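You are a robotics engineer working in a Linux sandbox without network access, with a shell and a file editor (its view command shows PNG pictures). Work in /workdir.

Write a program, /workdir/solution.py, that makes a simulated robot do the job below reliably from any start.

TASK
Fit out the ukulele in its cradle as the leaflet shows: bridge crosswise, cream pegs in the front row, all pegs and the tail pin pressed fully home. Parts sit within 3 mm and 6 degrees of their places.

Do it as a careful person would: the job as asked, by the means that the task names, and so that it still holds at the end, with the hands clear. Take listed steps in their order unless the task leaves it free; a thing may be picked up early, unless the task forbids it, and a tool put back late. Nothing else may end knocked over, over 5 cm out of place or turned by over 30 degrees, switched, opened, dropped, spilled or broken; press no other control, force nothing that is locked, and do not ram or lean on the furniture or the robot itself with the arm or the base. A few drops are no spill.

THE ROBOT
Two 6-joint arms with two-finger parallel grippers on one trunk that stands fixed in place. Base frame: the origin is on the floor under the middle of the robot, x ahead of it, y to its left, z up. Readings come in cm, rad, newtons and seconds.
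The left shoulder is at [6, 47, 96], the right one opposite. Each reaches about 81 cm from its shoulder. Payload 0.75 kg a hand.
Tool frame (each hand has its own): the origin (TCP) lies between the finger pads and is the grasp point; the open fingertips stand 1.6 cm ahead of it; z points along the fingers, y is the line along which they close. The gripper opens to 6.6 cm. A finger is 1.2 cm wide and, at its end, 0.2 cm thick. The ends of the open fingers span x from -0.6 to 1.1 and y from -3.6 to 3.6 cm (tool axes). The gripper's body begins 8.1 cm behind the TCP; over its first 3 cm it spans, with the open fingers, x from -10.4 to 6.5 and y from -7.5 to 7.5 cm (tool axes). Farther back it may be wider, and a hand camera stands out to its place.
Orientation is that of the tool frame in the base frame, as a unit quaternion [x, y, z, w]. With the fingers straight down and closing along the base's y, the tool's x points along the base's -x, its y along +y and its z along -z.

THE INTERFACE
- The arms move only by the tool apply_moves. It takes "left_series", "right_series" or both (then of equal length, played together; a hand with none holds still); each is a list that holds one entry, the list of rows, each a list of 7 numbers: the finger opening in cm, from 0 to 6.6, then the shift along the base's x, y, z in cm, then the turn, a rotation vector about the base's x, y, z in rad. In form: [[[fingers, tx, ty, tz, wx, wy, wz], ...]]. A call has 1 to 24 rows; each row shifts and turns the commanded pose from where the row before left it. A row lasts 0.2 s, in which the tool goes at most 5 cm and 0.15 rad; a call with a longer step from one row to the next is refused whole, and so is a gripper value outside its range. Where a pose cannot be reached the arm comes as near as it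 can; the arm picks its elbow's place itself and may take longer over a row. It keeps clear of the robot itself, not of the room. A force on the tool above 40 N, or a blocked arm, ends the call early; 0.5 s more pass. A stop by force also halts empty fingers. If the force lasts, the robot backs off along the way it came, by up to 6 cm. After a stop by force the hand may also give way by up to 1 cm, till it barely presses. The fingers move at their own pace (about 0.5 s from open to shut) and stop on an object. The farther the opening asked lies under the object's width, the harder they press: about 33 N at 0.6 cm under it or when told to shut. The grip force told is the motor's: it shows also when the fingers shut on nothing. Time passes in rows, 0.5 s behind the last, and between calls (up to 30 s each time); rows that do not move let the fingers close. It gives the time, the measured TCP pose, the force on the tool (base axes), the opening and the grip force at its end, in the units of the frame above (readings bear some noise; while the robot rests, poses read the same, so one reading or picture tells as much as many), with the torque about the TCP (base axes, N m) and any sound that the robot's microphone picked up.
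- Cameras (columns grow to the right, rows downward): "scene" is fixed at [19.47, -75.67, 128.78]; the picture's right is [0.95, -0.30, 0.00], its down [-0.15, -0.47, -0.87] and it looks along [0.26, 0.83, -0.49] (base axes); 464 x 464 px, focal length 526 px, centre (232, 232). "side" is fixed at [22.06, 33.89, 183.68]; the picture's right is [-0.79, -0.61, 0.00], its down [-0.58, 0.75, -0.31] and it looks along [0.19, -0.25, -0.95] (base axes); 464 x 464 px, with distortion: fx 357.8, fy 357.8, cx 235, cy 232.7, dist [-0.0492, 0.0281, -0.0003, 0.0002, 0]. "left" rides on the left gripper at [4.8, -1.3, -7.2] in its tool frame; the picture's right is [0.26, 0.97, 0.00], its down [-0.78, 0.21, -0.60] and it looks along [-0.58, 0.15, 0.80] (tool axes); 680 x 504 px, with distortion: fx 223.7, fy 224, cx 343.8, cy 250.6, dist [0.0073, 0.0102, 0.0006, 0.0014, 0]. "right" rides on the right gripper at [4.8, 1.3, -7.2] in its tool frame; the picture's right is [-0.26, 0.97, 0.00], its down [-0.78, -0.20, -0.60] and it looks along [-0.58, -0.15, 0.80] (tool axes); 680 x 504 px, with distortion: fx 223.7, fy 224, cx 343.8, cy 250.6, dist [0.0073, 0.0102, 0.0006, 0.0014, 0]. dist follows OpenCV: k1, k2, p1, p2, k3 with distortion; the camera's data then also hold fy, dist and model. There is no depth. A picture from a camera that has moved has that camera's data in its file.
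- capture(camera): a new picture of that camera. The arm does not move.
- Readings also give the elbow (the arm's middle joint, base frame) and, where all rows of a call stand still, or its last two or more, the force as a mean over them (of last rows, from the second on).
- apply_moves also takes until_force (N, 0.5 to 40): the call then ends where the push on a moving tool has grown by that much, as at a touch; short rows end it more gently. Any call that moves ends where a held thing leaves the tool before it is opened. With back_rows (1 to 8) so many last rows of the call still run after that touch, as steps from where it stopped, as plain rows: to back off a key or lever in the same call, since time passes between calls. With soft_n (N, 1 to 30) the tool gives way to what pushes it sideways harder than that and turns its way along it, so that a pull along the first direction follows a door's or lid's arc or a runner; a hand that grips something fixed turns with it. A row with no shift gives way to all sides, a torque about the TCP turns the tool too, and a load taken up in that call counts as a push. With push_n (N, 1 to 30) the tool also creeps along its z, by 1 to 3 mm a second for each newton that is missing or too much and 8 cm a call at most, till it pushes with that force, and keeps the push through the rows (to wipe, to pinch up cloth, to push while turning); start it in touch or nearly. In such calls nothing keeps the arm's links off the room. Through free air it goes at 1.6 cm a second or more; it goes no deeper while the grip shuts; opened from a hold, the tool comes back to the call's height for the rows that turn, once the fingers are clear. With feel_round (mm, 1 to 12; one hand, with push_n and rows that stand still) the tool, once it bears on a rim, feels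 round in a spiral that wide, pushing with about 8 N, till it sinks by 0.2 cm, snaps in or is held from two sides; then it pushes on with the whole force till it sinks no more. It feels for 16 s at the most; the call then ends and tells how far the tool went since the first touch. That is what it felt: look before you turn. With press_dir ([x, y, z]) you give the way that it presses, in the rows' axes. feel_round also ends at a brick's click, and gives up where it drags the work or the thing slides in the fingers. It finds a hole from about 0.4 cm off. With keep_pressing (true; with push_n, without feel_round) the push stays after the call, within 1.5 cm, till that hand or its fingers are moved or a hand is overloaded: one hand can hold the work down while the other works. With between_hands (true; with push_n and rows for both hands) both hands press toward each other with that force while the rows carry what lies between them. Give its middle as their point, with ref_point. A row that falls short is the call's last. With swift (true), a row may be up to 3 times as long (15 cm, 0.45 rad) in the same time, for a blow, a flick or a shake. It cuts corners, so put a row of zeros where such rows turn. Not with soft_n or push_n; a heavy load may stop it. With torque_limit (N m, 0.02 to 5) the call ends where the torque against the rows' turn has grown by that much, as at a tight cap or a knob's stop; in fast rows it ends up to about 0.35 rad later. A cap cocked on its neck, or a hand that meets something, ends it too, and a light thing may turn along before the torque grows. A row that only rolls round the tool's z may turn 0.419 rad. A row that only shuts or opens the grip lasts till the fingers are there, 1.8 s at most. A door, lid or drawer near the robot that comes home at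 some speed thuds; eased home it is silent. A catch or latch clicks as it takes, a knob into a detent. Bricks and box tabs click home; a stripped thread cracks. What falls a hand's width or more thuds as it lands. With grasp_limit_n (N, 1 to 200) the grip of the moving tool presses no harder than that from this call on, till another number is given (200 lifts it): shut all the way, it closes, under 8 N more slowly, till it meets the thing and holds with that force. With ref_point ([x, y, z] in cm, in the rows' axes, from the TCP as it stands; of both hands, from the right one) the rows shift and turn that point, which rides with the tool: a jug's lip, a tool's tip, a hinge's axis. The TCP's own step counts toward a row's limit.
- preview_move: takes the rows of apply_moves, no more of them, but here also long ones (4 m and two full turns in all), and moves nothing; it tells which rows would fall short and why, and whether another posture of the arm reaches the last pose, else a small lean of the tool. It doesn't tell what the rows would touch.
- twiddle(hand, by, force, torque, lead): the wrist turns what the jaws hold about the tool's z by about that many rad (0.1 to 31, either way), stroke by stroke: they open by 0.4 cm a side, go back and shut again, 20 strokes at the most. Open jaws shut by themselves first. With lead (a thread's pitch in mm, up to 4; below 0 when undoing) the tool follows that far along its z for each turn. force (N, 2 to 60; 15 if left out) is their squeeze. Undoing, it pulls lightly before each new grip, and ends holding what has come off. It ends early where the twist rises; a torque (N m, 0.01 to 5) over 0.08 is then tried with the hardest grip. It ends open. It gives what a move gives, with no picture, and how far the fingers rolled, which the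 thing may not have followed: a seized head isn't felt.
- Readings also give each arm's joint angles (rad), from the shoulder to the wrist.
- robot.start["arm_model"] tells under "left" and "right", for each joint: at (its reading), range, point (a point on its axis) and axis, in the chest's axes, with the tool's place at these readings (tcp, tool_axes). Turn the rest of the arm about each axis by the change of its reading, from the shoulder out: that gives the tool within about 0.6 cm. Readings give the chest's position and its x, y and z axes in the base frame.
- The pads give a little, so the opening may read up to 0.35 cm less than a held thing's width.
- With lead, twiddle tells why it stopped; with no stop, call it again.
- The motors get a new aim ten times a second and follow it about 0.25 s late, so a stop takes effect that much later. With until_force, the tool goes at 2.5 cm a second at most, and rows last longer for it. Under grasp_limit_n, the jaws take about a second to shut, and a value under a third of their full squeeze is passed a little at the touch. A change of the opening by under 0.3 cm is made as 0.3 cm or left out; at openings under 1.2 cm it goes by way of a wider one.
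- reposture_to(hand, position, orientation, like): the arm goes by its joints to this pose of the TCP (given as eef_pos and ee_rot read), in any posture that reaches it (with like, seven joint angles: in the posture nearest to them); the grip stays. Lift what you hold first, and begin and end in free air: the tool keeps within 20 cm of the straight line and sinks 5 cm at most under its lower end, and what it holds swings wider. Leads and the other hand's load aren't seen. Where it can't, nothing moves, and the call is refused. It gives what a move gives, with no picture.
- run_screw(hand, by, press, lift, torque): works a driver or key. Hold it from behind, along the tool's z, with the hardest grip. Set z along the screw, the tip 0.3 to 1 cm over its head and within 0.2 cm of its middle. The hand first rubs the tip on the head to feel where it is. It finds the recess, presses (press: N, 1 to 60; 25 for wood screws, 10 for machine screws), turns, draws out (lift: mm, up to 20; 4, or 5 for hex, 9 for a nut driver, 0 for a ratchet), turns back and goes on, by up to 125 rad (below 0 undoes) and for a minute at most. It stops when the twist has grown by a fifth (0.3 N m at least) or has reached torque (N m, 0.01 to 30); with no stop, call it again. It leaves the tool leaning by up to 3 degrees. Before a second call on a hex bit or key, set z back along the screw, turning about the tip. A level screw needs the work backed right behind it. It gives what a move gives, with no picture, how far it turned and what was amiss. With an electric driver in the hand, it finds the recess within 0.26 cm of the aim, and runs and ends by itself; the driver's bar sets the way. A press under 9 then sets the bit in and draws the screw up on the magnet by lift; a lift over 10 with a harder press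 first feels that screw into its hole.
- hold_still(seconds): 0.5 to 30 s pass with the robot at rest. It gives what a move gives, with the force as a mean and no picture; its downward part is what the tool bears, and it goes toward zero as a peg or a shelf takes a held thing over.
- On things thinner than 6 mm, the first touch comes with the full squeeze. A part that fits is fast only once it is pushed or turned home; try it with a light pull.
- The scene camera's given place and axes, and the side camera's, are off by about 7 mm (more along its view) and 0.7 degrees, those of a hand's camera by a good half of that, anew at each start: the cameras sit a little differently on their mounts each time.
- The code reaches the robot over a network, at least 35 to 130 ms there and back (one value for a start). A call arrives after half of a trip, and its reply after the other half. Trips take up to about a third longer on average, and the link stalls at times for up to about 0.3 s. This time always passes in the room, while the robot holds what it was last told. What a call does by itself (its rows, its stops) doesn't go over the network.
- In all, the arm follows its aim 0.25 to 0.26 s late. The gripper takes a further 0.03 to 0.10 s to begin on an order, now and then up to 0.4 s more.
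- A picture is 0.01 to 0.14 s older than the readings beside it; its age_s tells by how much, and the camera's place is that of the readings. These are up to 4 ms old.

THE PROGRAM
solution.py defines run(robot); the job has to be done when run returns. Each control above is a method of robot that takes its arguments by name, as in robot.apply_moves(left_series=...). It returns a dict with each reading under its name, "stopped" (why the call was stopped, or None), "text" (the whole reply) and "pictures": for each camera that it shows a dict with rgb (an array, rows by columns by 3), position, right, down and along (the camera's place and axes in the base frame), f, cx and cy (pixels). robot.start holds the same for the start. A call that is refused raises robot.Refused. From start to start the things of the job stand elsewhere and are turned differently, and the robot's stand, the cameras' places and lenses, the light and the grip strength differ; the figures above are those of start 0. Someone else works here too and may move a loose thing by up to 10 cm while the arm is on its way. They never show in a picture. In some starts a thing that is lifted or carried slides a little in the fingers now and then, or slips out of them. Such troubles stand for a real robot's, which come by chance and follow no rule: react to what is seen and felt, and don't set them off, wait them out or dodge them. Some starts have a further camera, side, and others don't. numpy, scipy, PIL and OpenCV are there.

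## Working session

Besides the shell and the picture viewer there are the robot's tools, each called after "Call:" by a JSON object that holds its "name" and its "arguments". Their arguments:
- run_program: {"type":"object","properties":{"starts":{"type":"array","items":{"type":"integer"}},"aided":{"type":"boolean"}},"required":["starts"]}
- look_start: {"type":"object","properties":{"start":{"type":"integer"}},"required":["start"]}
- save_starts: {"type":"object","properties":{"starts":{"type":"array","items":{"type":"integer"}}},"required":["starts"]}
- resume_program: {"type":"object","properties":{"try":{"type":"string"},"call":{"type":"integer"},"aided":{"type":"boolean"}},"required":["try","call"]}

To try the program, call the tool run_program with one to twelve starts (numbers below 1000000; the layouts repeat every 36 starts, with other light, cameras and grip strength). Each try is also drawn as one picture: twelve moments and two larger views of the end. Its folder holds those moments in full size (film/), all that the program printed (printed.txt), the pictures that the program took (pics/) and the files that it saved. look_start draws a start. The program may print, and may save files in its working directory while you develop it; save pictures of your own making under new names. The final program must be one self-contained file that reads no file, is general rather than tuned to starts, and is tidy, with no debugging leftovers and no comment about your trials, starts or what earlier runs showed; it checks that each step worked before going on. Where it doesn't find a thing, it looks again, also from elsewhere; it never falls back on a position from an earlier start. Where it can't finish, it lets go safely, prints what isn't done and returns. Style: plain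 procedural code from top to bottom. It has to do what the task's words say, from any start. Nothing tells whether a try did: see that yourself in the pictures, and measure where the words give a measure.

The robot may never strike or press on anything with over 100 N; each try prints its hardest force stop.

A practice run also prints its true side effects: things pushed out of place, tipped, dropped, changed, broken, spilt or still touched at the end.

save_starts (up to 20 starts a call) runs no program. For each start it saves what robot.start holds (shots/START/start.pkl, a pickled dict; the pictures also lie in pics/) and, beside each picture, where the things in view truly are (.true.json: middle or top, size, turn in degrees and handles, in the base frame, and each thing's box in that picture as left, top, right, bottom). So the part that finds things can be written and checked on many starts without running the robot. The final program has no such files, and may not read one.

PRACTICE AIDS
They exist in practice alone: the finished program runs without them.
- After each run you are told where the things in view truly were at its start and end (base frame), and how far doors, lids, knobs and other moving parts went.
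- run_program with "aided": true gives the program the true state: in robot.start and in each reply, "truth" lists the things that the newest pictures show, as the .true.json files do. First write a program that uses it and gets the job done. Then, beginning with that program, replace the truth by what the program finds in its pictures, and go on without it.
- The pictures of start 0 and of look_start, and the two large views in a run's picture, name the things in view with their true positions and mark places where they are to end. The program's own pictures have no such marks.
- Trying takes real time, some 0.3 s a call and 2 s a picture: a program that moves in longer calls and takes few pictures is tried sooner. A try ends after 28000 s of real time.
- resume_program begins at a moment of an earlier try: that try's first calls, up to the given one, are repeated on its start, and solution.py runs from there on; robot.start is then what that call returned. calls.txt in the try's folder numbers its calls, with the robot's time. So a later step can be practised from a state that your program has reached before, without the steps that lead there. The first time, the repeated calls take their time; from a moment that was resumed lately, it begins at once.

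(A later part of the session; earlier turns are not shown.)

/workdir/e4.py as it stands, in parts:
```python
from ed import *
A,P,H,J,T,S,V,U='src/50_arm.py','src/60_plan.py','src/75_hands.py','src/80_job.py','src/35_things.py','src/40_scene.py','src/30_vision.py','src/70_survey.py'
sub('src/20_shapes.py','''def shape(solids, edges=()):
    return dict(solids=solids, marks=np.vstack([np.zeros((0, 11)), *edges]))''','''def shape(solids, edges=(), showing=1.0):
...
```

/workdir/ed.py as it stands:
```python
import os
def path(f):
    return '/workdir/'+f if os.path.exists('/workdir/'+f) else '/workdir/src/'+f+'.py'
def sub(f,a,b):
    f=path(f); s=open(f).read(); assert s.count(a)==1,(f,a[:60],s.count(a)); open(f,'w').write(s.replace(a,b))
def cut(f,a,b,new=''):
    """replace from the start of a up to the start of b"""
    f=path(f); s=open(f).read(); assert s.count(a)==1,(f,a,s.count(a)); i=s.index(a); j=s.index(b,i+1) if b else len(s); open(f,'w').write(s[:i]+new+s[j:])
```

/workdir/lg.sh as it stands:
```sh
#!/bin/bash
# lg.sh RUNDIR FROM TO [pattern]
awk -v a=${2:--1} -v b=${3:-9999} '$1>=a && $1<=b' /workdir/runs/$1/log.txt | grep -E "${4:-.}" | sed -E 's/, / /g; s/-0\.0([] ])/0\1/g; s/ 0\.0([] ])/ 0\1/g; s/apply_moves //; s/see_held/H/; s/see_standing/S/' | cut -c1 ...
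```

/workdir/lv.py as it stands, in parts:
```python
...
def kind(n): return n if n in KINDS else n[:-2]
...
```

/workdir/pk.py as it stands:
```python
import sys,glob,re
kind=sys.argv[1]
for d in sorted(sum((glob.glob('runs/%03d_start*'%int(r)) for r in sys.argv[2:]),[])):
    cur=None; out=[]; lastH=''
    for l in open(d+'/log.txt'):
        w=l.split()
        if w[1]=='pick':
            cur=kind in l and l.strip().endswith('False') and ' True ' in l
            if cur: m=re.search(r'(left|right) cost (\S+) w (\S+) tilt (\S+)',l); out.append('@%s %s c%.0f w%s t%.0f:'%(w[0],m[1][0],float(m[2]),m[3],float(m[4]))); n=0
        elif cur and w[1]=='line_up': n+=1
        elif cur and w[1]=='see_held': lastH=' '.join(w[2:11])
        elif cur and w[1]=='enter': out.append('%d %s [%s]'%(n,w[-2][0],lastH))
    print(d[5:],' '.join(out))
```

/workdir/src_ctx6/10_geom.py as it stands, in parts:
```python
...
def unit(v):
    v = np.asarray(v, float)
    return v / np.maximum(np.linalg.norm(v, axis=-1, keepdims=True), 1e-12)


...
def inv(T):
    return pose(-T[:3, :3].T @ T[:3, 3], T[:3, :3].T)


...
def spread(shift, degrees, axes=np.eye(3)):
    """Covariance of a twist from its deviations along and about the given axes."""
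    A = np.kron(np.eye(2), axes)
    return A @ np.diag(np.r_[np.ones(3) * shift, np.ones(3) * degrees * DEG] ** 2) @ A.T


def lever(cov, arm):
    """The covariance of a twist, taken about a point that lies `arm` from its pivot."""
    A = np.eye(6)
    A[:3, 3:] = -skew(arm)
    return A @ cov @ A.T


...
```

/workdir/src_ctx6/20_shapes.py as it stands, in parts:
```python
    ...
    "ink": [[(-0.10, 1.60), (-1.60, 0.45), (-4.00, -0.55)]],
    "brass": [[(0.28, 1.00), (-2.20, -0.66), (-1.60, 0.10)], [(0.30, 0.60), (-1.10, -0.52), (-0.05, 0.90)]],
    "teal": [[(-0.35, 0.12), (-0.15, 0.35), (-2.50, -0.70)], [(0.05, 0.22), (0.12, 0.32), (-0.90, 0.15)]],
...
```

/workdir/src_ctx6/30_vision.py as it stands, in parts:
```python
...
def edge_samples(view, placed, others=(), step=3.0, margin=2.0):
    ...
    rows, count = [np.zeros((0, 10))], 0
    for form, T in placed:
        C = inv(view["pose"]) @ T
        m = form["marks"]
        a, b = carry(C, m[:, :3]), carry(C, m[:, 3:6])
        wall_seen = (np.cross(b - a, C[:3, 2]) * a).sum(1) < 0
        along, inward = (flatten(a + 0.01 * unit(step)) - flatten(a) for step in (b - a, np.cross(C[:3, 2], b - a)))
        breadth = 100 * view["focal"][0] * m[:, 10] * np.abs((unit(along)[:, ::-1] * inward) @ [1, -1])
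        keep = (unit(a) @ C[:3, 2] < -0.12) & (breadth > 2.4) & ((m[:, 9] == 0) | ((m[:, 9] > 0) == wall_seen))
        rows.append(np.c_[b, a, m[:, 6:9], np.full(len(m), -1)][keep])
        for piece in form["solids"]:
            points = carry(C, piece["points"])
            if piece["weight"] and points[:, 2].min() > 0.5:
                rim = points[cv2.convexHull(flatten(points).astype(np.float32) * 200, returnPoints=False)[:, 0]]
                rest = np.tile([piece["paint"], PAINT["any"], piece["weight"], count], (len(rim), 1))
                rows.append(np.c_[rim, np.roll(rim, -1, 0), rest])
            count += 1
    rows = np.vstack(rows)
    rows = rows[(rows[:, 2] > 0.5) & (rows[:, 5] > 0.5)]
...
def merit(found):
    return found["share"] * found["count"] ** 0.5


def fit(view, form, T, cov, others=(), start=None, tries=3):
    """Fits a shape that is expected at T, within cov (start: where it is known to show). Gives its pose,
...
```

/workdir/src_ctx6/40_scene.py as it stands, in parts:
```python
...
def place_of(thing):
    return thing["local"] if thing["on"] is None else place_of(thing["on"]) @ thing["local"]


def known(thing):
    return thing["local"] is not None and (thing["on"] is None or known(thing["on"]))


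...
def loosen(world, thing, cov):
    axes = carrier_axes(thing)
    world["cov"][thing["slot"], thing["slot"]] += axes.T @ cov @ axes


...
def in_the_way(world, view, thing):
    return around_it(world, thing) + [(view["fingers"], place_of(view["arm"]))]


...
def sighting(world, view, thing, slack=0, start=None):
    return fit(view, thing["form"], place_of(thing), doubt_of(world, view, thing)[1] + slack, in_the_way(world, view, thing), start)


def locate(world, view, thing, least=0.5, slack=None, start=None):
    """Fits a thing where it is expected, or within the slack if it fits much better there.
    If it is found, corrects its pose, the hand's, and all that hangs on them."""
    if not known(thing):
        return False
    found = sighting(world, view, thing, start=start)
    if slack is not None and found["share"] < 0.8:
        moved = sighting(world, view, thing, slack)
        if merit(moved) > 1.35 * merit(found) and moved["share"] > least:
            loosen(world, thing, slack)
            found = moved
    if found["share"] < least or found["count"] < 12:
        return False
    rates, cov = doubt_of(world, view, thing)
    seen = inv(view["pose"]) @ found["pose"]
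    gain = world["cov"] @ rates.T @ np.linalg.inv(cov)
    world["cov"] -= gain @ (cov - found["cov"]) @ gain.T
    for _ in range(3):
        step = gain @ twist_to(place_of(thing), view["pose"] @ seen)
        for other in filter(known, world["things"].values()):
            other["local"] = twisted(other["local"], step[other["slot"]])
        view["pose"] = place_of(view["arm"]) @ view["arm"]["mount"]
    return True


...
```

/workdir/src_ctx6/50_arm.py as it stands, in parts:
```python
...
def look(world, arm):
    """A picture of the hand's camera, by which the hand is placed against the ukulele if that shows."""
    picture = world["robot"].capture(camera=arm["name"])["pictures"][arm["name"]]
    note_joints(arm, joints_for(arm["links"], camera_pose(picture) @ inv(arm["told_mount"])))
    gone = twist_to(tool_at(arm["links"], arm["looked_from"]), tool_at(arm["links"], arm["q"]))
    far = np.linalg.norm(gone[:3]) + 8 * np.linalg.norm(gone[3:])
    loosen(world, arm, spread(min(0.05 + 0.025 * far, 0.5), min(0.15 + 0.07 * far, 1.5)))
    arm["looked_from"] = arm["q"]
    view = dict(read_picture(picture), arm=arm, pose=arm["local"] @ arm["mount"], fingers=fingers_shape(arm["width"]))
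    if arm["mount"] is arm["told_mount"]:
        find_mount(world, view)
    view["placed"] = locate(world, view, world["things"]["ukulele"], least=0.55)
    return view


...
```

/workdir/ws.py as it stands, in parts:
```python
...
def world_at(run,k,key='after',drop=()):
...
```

View /workdir/v/a.png

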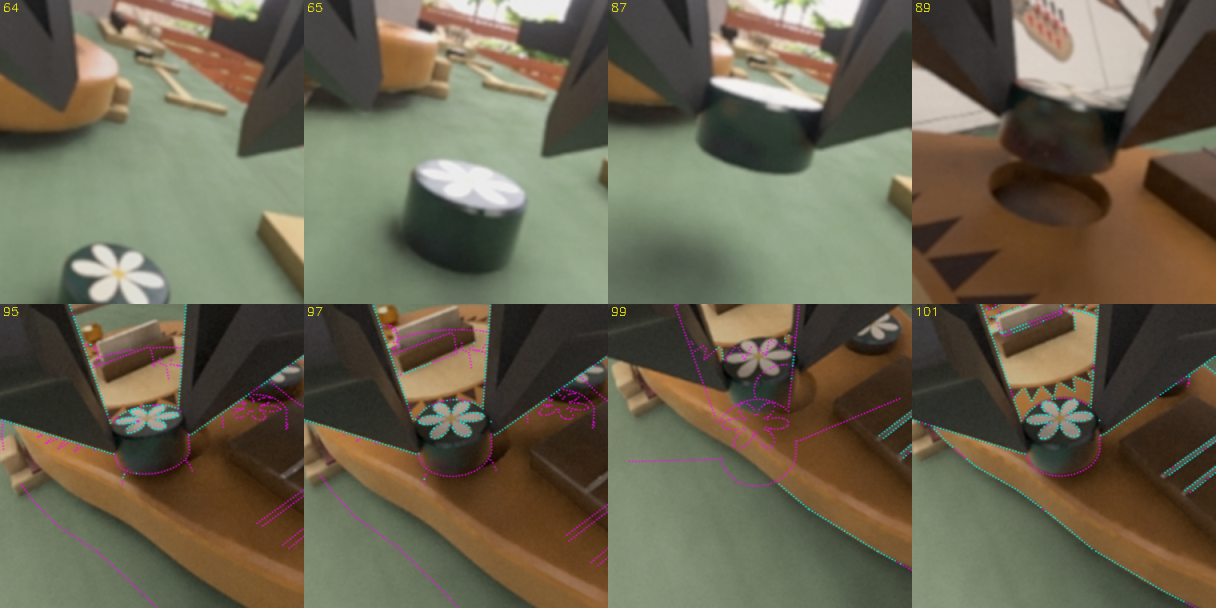

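```bash
cd /workdir && python3 pk.py fretboard 18 19 | cut -c1-230; W=130 ./lg.sh 019_start1 181 197 | grep -v "sink" | head -12; W=110 ./lg.sh 019_start4 62 70 | grep -v "line_up" | head -30
```

```text
018_start0 @16 r c19 w4.2 t44: 1 T [+0.01 +0.07 h -0.44 -0.41 r -5.9 -6.6 +0.3]
018_start29 @20 r c0 w4.2 t25: 1 T [-0.01 +0.09 h -0.62 -0.51 r +0.9 +0.3 +0.5]
018_start5 @15 r c0 w4.2 t15: 1 T [+0.10 +0.14 h -0.37 -0.34 r +0.1 +0.4 -0.1]
018_start8 @15 l c8 w4.2 t34: 1 F [-0.11 -0.16 h +0.00 +0.07 r +6.6 -7.7 -0.5] @25 l c11 w4.2 t29: 1 T [-0.04 -0.01 h -0.47 -0.37 r +5.5 -7.4 -0.0]
019_start1 @18 r c11 w4.2 t39: 10 F [-0.01 +0.17 h +0.26 +0.26 r -6.8 -7.6 +0.1] @49 r c13 w4.2 t39: 10 F [+0.07 +0.15 h +0.25 +0.30 r -6.6 -7.7 -0.1] @77 r c11 w4.2 t39: 10 F [-0.01 +0.11 h -0.05 +0.01 r -7.2 -7.5 -0.4] @118 r c1
019_start10 @15 r c0 w4.2 t15: 1 T [-0.00 +0.08 h -0.53 -0.50 r +0.2 +0.1 +0.0]
019_start11 @15 r c0 w4.2 t15: 1 T [+0.06 +0.11 h -0.58 -0.55 r +0.2 +0.4 +0.2]
019_start2 @15 l c8 w4.2 t30: 1 T [+0.04 -0.14 h -0.49 -0.42 r +5.5 -7.2 -0.3]
019_start4 @19 r c0 w4.2 t15: 1 T [-0.03 +0.16 h -0.55 -0.55 r +0.6 +0.9 +0.1]
019_start6 @15 r c0 w4.2 t15: 1 T [+0.01 +0.14 h -0.59 -0.58 r +0.6 +1.0 +0.3]
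019_start7 @17 r c0 w4.2 t20: 1 T [-0.03 +0.07 h -0.45 -0.43 r +0.4 +0.9 +0.0]
019_start9 @17 r c0 w4.2 t20: 1 T [+0.03 +0.06 h -0.67 -0.64 r +0.5 +1.0 +0.2]
182 S True [44.95 -34.83 74.36] cre 0.00/0 cre 0.60/27 tai 0.76/58
183 S True [44.95 -34.83 74.36] cre 0.00/0 cre 0.50/35 tai 0.78/73
184 H -63.86 -24.79 h -1.11 -1.10 r +0.2 +0.5 +0.0 F [-1 1 -10] w 1.64 [0.66 0 3.71] uku 0.00/0 tai 0.78/67 tai 0.78/68
184 pick tail pin True right cost 0.04 w 1.8 tilt 10.0 True
185 H -36.61 +0.43 h -1.62 -1.61 r -0.3 +0.9 0 F [3 3 4] w 1.64 [0.66 0 3.72] uku 0.66/127 tai 0.79/61 tai 0.79/63
186 H -36.43 +0.40 h -2.80 -2.80 r +0.2 +0.1 0 F [-2 -1 4] w 1.64 [0.66 0 3.72] uku 0.64/107 tai 0.75/59 tai 0.75/59
187 set_down True [40.0 2.0 73.96] [40.01 1.7 74.07] 1.24 tai 0.18/7 tai 0.19/7 tai 0.65/57
188 S True [40.03 1.73 74.04] tai 0.54/21 tai 0.59/23 tai 0.55/46
189 S True [40.04 1.74 74.03] tai 0.40/28 tai 0.42/17 tai 0.59/58
189 call 1177 {'stopped': 'stopped in row 7 (left hand): the held thing left the tool; the commanded pose is now the measured one'
189 H -12.35 -34.59 h -0.65 -0.64 r -0.7 +0.1 0 F [-3 3 0] w 0 [0.88 0 3.68] 
189 pick tail pin False left cost 0.01 w 1.8 tilt 15.05 False
62 H -9.21 -26.79 h -0.86 -0.86 r +0.0 0 +0.0 F [0 2 -11] w 1.66 [0.75 0.01 3.64] uku 0.72/43 tai 0.78/65 tai 
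62 pick tail pin True left cost 0.01 w 1.8 tilt 14.97 False
63 H -0.03 -0.48 h +1.52 +1.53 r -0.9 -0.3 +0.0 F [-23 10 0] w 1.66 [0.77 0.02 3.62] uku 0.76/268 tai 0.84/75
64 H +0.37 +0.14 h +0.58 +0.58 r +0.1 -0.2 +0.0 F [-23 12 2] w 1.66 [0.77 0.02 3.62] uku 0.76/275 tai 0.78/71 
64 sink 0.29 +0.19 +0.14 h +0.28 +0.28 r +0.2 +0.3 0 [-18 10 1]
64 sink 0.2 +0.16 +0.14 h +0.15 +0.15 r +0.3 +0.4 0 [-15 8 2]
64 sink 0.2 +0.09 +0.12 h -0.00 +0.00 r +0.2 +0.7 0 [-15 9 2]
64 sink 0.2 +0.11 +0.12 h -0.01 -0.01 r +0.2 +0.7 0 [-16 10 4]
64 sink 0.35 +0.03 +0.11 h -0.01 -0.00 r +0.1 +1.0 0 [-16 9 4]
64 sink 0.5 +0.03 +0.11 h -0.02 -0.01 r +0.1 +1.0 0 [0 1 7]
64 sink 0.65 +0.05 +0.10 h -0.03 -0.02 r +0.1 +1.0 0 [8 -1 10]
64 sink 0.5 +0.04 +0.11 h -0.02 -0.01 r +0.1 +1.0 0 [-3 2 8]
64 sink 0.65 -0.01 +0.08 h -0.04 -0.02 r +0.0 +1.2 0 [-19 11 5]
64 sink 0.5 -0.01 +0.07 h -0.04 -0.02 r +0.0 +1.3 0 [-17 10 5]
64 sink 0.65 -0.01 +0.07 h -0.04 -0.02 r +0.0 +1.3 0 [-5 5 9]
64 sink 0.5 -0.01 +0.07 h -0.04 -0.02 r +0.0 +1.3 0 [-14 10 6]
64 sink 0.65 -0.01 +0.06 h -0.05 -0.03 r +0.0 +1.3 0 [-12 9 6]
64 sink 0.5 -0.00 +0.05 h -0.05 -0.03 r +0.0 +1.3 0 [-8 8 8]
65 H +0.01 +0.19 h -0.07 -0.06 r +0.2 +1.4 0 F [-8 8 8] w 1.66 [0.77 0.02 3.61] uku 0.72/213 tai 0.75/66 tai 0
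66 H +0.23 +0.09 h +0.57 +0.57 r +0.1 +0.0 0 F [26 -15 -5] w 1.66 [0.77 0.02 3.61] uku 0.74/254 tai 0.79/69 ta
66 sink 0.29 -0.11 -0.03 h +0.04 +0.05 r 0 +0.6 0 [-9 4 2]
66 sink 0.2 -0.04 -0.02 h -0.04 -0.03 r +0.0 +0.5 0 [2 -2 4]
66 sink 0.2 +0.06 -0.03 h -0.08 -0.08 r +0.0 +0.2 0 [18 -9 8]
66 sink 0.35 +0.03 -0.04 h -0.07 -0.07 r -0.1 +0.3 0 [-10 4 3]
66 sink 0.5 +0.04 -0.04 h -0.08 -0.08 r -0.1 +0.3 0 [8 -4 7]
66 sink 0.5 +0.04 -0.03 h -0.08 -0.08 r 0 +0.2 0 [15 -8 9]
66 sink 0.5 +0.04 -0.03 h -0.08 -0.08 r -0.1 +0.2 0 [-3 2 6]
67 H +0.08 +0.08 h -0.08 -0.07 r +0.3 +0.5 0 F [-3 2 6] w 1.66 [0.78 0.02 3.6] uku 0.71/214 tai 0.74/66 tai 0.
68 H +0.33 +0.18 h +0.60 +0.61 r +0.5 -0.1 0 F [14 -9 -1] w 1.66 [0.79 0.02 3.59] uku 0.75/270 tai 0.72/63 tai
68 sink 0.3 +0.06 +0.02 h +0.06 +0.07 r +0.3 +0.5 0 [-11 7 2]
```

```bash
cd /workdir && cat > e6.py <<'EOF'
from ed import *
sub('30_vision', '''        keep = (unit(a) @ C[:3, 2] < -0.12) & (breadth > 2.4) & ((m[:, 9] == 0) | ((m[:, 9] > 0) == wall_seen))
        rows.append(np.c_[b, a, m[:, 6:9], np.full(len(m), -1)][keep])
''', '''        facing = np.clip((-unit(a) @ C[:3, 2] - 0.12) / 0.55, 0, 1)
        keep = (facing > 0.05) & (breadth > 2.4) & ((m[:, 9] == 0) | ((m[:, 9] > 0) == wall_seen))
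        rows.append(np.c_[b, a, m[:, 6:8], m[:, 8] * facing ** 2, np.full(len(m), -1)][keep])
''')
sub('20_shapes', '''"brass": [[(0.28, 1.00), (-2.20, -0.66), (-1.60, 0.10)]''', '''"brass": [[(0.05, 1.00), (-2.20, -0.66), (-1.60, 0.10)]''')
cut('40_scene', 'def locate(', '''    if found["share"] < least or''', '''def locate(world, view, thing, least=0.5, slack=None, start=None, loose=None):
    """Fits a thing where it is expected, or within a slack (its own, or that of what is loose) if it fits much better there.
    If it is found, corrects its pose, the hand's, and all that hangs on them."""
    if not known(thing):
        return False
    found, loose = sighting(world, view, thing, start=start), loose or thing
    if slack is not None and found["share"] < 0.8:
        moved = sighting(world, view, thing, lever(slack, place_of(thing)[:3, 3] - place_of(loose)[:3, 3]))
        if merit(moved) > 1.35 * merit(found) and moved["share"] > least:
            loosen(world, loose, slack)
            found = moved
''')
sub('50_arm', '''locate(world, view, world["things"]["ukulele"], least=0.55)''', '''locate(world, view, world["things"]["ukulele"], 0.55, spread(0.7, 2.5), loose=arm)''')
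EOF
python3 e6.py && cat > t11.py <<'EOF'
"""t11.py RUN thing looks : refit with the prior of the time, and with hand slack"""
from ws import *
run,name=sys.argv[1],sys.argv[2].replace('_',' ')
for k in sys.argv[3:]:
    w,v,D=world_at(run,int(k)); t=w['things'][name]; kd=kind(name)
    old=[f for f in D['fits'] if f[0]==kd]
    if not old: print(k,'no fit'); continue
    _,T,cov,f0=old[0]
    # camera as it was before the corrections
    T=v['pose']@inv(v['pose'])@T; A=v['arm']['local']; t0=time.time()
    others=in_the_way(w,v,t); Tn=place_of(t) if known(t) else T
    a=fit(v,t['form'],Tn,cov,others); b=fit(v,t['form'],Tn,cov+lever(spread(0.7,2.5),Tn[:3,3]-A[:3,3]),others)
    sh=lambda f:(inv(f['pose'])@A-inv(Tn)@A)[:3,3].round(2)
    print(k,'old %.2f/%d'%(f0['share'],f0['count']),'new %.2f/%d'%(a['share'],a['count']),sh(a),'slack %.2f/%d'%(b['share'],b['count']),sh(b),'%.1fs'%(time.time()-t0))
EOF
python3 t11.py 019_start1 ukulele 17 18 19 20 21; python3 t11.py 019_start6 ukulele 64 92 93 94 95 96 97;  python3 t11.py 019_start6 medallion_1 86 87 88 89 90; python3 t11.py 019_start11 tail_pin 64 66 67; python3 t11.py 019_start1 tail_pin 187 188 189
```

```text
17 old 0.21/59 new 0.31/48 [0.01 0.   0.02] slack 0.34/58 [0.01 0.01 0.03] 0.4s
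18 old 0.15/51 new 0.27/45 [ 0.01 -0.    0.02] slack 0.30/55 [-0.01  0.03  0.05] 0.7s
19 old 0.93/307 new 0.93/307 [ 0.   -0.01  0.  ] slack 0.94/310 [ 0.   -0.01  0.01] 0.5s
20 old 0.72/220 new 0.75/220 [-0.01  0.03 -0.02] slack 0.75/221 [-0.03  0.13 -0.11] 0.8s
21 old 0.80/263 new 0.74/271 [ 0.  0. -0.] slack 0.73/268 [-0.    0.01 -0.01] 1.2s
64 old 0.28/24 new 0.38/26 [-0.03  0.04 -0.11] slack 0.43/30 [-0.07  0.03 -0.1 ] 0.4s
92 old 0.56/149 new 0.67/149 [-0.05  0.05  0.01] slack 0.66/144 [-0.1   0.1   0.02] 0.9s
93 old 0.49/62 new 0.61/62 [0.01 0.   0.03] slack 0.61/63 [0.01 0.   0.03] 0.4s
94 old 0.55/76 new 0.64/78 [-0.   -0.    0.01] slack 0.66/79 [0.   0.   0.01] 0.5s
95 old 0.43/188 new 0.42/187 [-0.94  0.03 -1.15] slack 0.42/189 [-0.93  0.04 -1.15] 1.2s
96 old 0.36/173 new 0.38/174 [-0.96  0.04 -1.16] slack 0.37/177 [-0.95  0.05 -1.17] 1.2s
97 old 0.46/217 new 0.45/214 [-0.85 -0.15 -1.07] slack 0.44/209 [-0.85 -0.15 -1.07] 1.2s
86 old 0.51/80 new 0.48/78 [0.01 0.01 0.01] slack 0.52/85 [ 0.02 -0.01  0.05] 0.5s
87 old 0.52/47 new 0.69/52 [0.01 0.01 0.01] slack 0.70/45 [0.03 0.16 0.07] 0.4s
88 old 0.33/22 new 0.14/19 [-0. -0. -0.] slack 0.14/18 [-0.16  0.01  0.02] 0.2s
89 old 0.36/24 new 0.14/20 [-0. -0. -0.] slack 0.16/22 [ 0.22  0.01 -0.01] 0.3s
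90 old 0.47/23 new 0.34/19 [0. 0. 0.] slack 0.37/16 [-0.04 -0.    0.01] 0.2s
64 old 0.82/67 new 0.82/67 [-0.    0.02  0.02] slack 0.76/60 [-0.02  0.09  0.11] 0.2s
66 old 0.74/54 new 0.73/53 [-0.    0.    0.01] slack 0.76/55 [-0.    0.03  0.05] 0.2s
67 old 0.66/51 new 0.71/55 [-0.   -0.    0.04] slack 0.67/51 [0.02 0.02 0.06] 0.4s
187 old 0.65/57 new 0.71/62 [-0.01 -0.   -0.02] slack 0.72/62 [-0.03  0.02 -0.04] 0.5s
188 old 0.55/46 new 0.58/48 [ 0.03 -0.01 -0.02] slack 0.57/49 [ 0.07 -0.04 -0.07] 0.5s
189 old 0.59/58 new 0.59/58 [ 0.02 -0.02  0.01] slack 0.60/59 [ 0.04 -0.03  0.03] 0.4s
```

```bash
cd /workdir; ls; wc src/*; cat b.sh; cat dev/hooks.py; cat dev/ed.py
```

```text
b.sh
crops.py
dev
dv.py
e1.py
e2.py
e3.py
e4.py
e5.py
e6.py
ed.py
eng.py
eng0.py
explib.py
hu.py
lg.sh
lv.py
m1.py
m10.py
m2.py
m3.py
m4.py
m5.py
m6.py
m7.py
m8.py
m9.py
mont.py
pics
pins.pkl
pk.py
plot.py
runs
shots
sm.py
solution.py
src
src_ctx5
src_ctx6
start0
t.py
t1.py
t10.py
t11.py
t12.py
t13.py
t14.py
t15.py
t16.py
t17.py
t18.py
t19.py
t2.py
t20.py
t21.py
t22.py
t23.py
t24.py
t3.py
t4.py
t5.py
t6.py
t6b.py
t7.py
t8.py
t9.py
v
ws.py
    6    28   193 src/00_head.py
   74   258  1932 src/10_geom.py
   57   404  2894 src/15_kinematics.py
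   66   385  3149 src/20_shapes.py
  260  1833 13661 src/30_vision.py
  121  1045  8177 src/35_things.py
  236  1417 11861 src/40_scene.py
  188  1075  8856 src/50_arm.py
  144   983  7134 src/60_plan.py
   93   532  4418 src/70_survey.py
  345  1959 15726 src/75_hands.py
   63   286  2426 src/80_job.py
 1653 10205 80427 total
#!/bin/bash
cd /workdir; cat src/*.py "$@" > solution.py; python3 -m pyflakes solution.py 2>/dev/null | head; python3 -c "import ast;ast.parse(open('solution.py').read())"


import pickle, time, traceback
LOG, MOVES, CLOCK, BUDGET = [], [], [0.0], dict(looks=330, wall=2600)
_look, _fit, _run = look, fit, run
OUT = open("log.txt", "w")
def fmt(a):
    return " ".join(str(np.round(x, 2).tolist() if isinstance(x, np.ndarray) else round(float(x), 2) if isinstance(x, (float, np.floating)) else x) for x in a)
def say(*a):
    OUT.write("%d " % (len(LOG) - 1) + fmt(a) + "\n"); OUT.flush()
def snapshot(world):
    return {n: place_of(t) for n, t in world["things"].items() if known(t)}
def close_log(world):
    if LOG and "after" not in LOG[-1]:
        LOG[-1]["after"] = snapshot(world); LOG[-1]["cam"] = LOG[-1].pop("view")["pose"]
        pickle.dump(LOG[-1], open("look%03d.pkl" % (len(LOG) - 1), "wb")); LOG[-1] = dict(after=0)
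class Spy:
    def __init__(s, robot): s.robot, s.start, s.Refused, s.calls = robot, robot.start, robot.Refused, 0
    def __getattr__(s, name):
        def call(**k):
            r = getattr(s.robot, name)(**k); s.last = r; s.calls += 1; CLOCK[0] = r.get("time", CLOCK[0])
            extra = {k: v for k, v in r.items() if not k.startswith(("left_", "right_", "chest")) and k not in ("text", "pictures", "time", "truth", "taken", "stops so far") and "allow a turn" not in k and v is not None}
            if extra: say("call", s.calls, name, str(extra)[:300])
            return r
        return call
def look(world, arm):
    close_log(world)
    if len(LOG) > BUDGET["looks"] or time.time() - T0 > BUDGET["wall"]: raise RuntimeError("budget")
    LOG.append(dict(fits=[], hand=arm["name"], width=arm["width"], before=snapshot(world), call=world["robot"].calls))
    view = _look(world, arm); r = world["robot"].last
    pic = dict(r["pictures"][arm["name"]]); pic["rgb"] = cv2.imencode(".png", pic["rgb"])[1]
    LOG[-1].update(picture=pic, view=view, q=arm["q"], truth=r.get("truth"))
    return view
def fit(view, form, T, cov, others=(), start=None, tries=3):
    f = _fit(view, form, T, cov, others, start, tries)
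    if LOG and "fits" in LOG[-1]:
        kind = [k for k, v in KINDS.items() if v["form"] is form]
        LOG[-1]["fits"].append((kind[0] if kind else "fingers", T, cov, f))
    return f
_send, SENDS = send, []
def send(world, arm, aims, **o):
    close_log(world)
    r = _send(world, arm, aims, **o); SENDS.append((len(LOG), arm["name"], arm["aim"], arm["q"], len(aims))); arm["force"] = np.array(world["robot"].last[arm["name"] + "_contact_force"])
    return r
def shares():
    return " ".join("%s %.2f/%d" % (k[:3], f["share"], f["count"]) for k, _, _, f in LOG[-1].get("fits", [])[-3:])
_follow = follow
def follow(world, arm, path, free=True, newtons=0):
    rec = dict(hand=arm["name"], q0=arm["q"], aim0=arm["aim"], path=np.array(path), lags=arm["lags"].copy(), free=free, newtons=newtons, look=len(LOG), astray=arm["astray"])
    r = _follow(world, arm, path, free, newtons)
    MOVES.append(dict(rec, q=arm["q"], aim=arm["aim"], ran=r, force=arm["force"], links=arm["links"]))
    return r
def where(part):
    if not known(part) or not known(part["host"]): return ["?"]
    S = seat_of(part, part["depth"]); d = twist_to(S, place_of(part)); o = outward(part["hand"], S); B = np.array([o, np.cross(UP, o), UP])
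    if part["kind"] in ("nut", "saddle"): B = np.array([np.sign(S[0, 0]) * S[:3, 0], np.sign(S[1, 1]) * S[:3, 1], UP])
    return ["%+.2f %+.2f" % tuple((B @ d[:3])[:2]), "h %+.2f %+.2f" % (over_rim(part).min(), over_rim(part).max()), "r %+.1f %+.1f %+.1f" % tuple(B @ d[3:] / DEG)]
def traced(name, tell):
    inner = globals()[name]
    def outer(world, *a, **k):
        c = world["robot"].calls; r = inner(world, *a, **k); say(name, *tell(r, world["robot"].calls - c, *a)); return r
    globals()[name] = outer
traced("see_held", lambda r, n, p: [*where(p), "F", p["hand"]["force"].round(0).astype(int), "w", p["hand"]["width"], (inv(p["hand"]["local"]) @ place_of(p))[:3, 3], shares()])
traced("see_standing", lambda r, n, a, p: [r, place_of(p)[:3, 3] if known(p) else None, shares()])
traced("line_up", lambda r, n, p, *a: [n, *where(p)])
traced("sink", lambda r, n, p, by, *a: [by, *where(p), p["hand"]["force"].round(0).astype(int)])
traced("inspect", lambda r, n, v, p: [p["name"], r, "proud", proud(p), *where(p), shares()])
traced("enter", lambda r, n, p, c: ["-----", p["name"], r, n])
traced("push_in", lambda r, n, p: [n, *where(p)])
traced("press", lambda r, n, p, f: [f])
traced("pick", lambda r, n, p, pl: [p["name"], r, pl["arm"]["name"], "cost", pl["cost"], "w", pl["width"], "tilt", np.arcsin(-(pl["goal"] @ pl["grip"])[2, 0]) / DEG, "relay" in pl])
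traced("set_down", lambda r, n, p, g: [r, g[0]["pose"][:3, 3], place_of(p)[:3, 3] if known(p) else None, lean(place_of(p)) if known(p) else None, shares()])
traced("find", lambda r, n, p: [p["name"], r, *([place_of(p)[:3, 3], lean(place_of(p))] if r else [])])
traced("survey", lambda r, n, *a: [n])
traced("fit_part", lambda r, n, p: ["=====", p["name"], r, n, "calls; now", WORLD[0]["robot"].calls, "t", CLOCK[0], "cpu", time.process_time(), "wall", time.time() - T0])
WORLD, T0, _set_up = [], time.time(), set_up
def set_up(robot):
    WORLD.append(_set_up(Spy(robot))); return WORLD[0]
def run(robot):
    try: _run(robot)
    except Exception: print(traceback.format_exc()[-500:] if "budget" not in traceback.format_exc() else "budget")
    close_log(WORLD[0]); pickle.dump(MOVES, open("moves.pkl", "wb")); pickle.dump(SENDS, open("sends.pkl", "wb"))
    print(len(LOG), "looks", WORLD[0]["robot"].calls, "calls", round(CLOCK[0]), "s; wall", round(time.time() - T0))cat: dev/ed.py: No such file or directory
```

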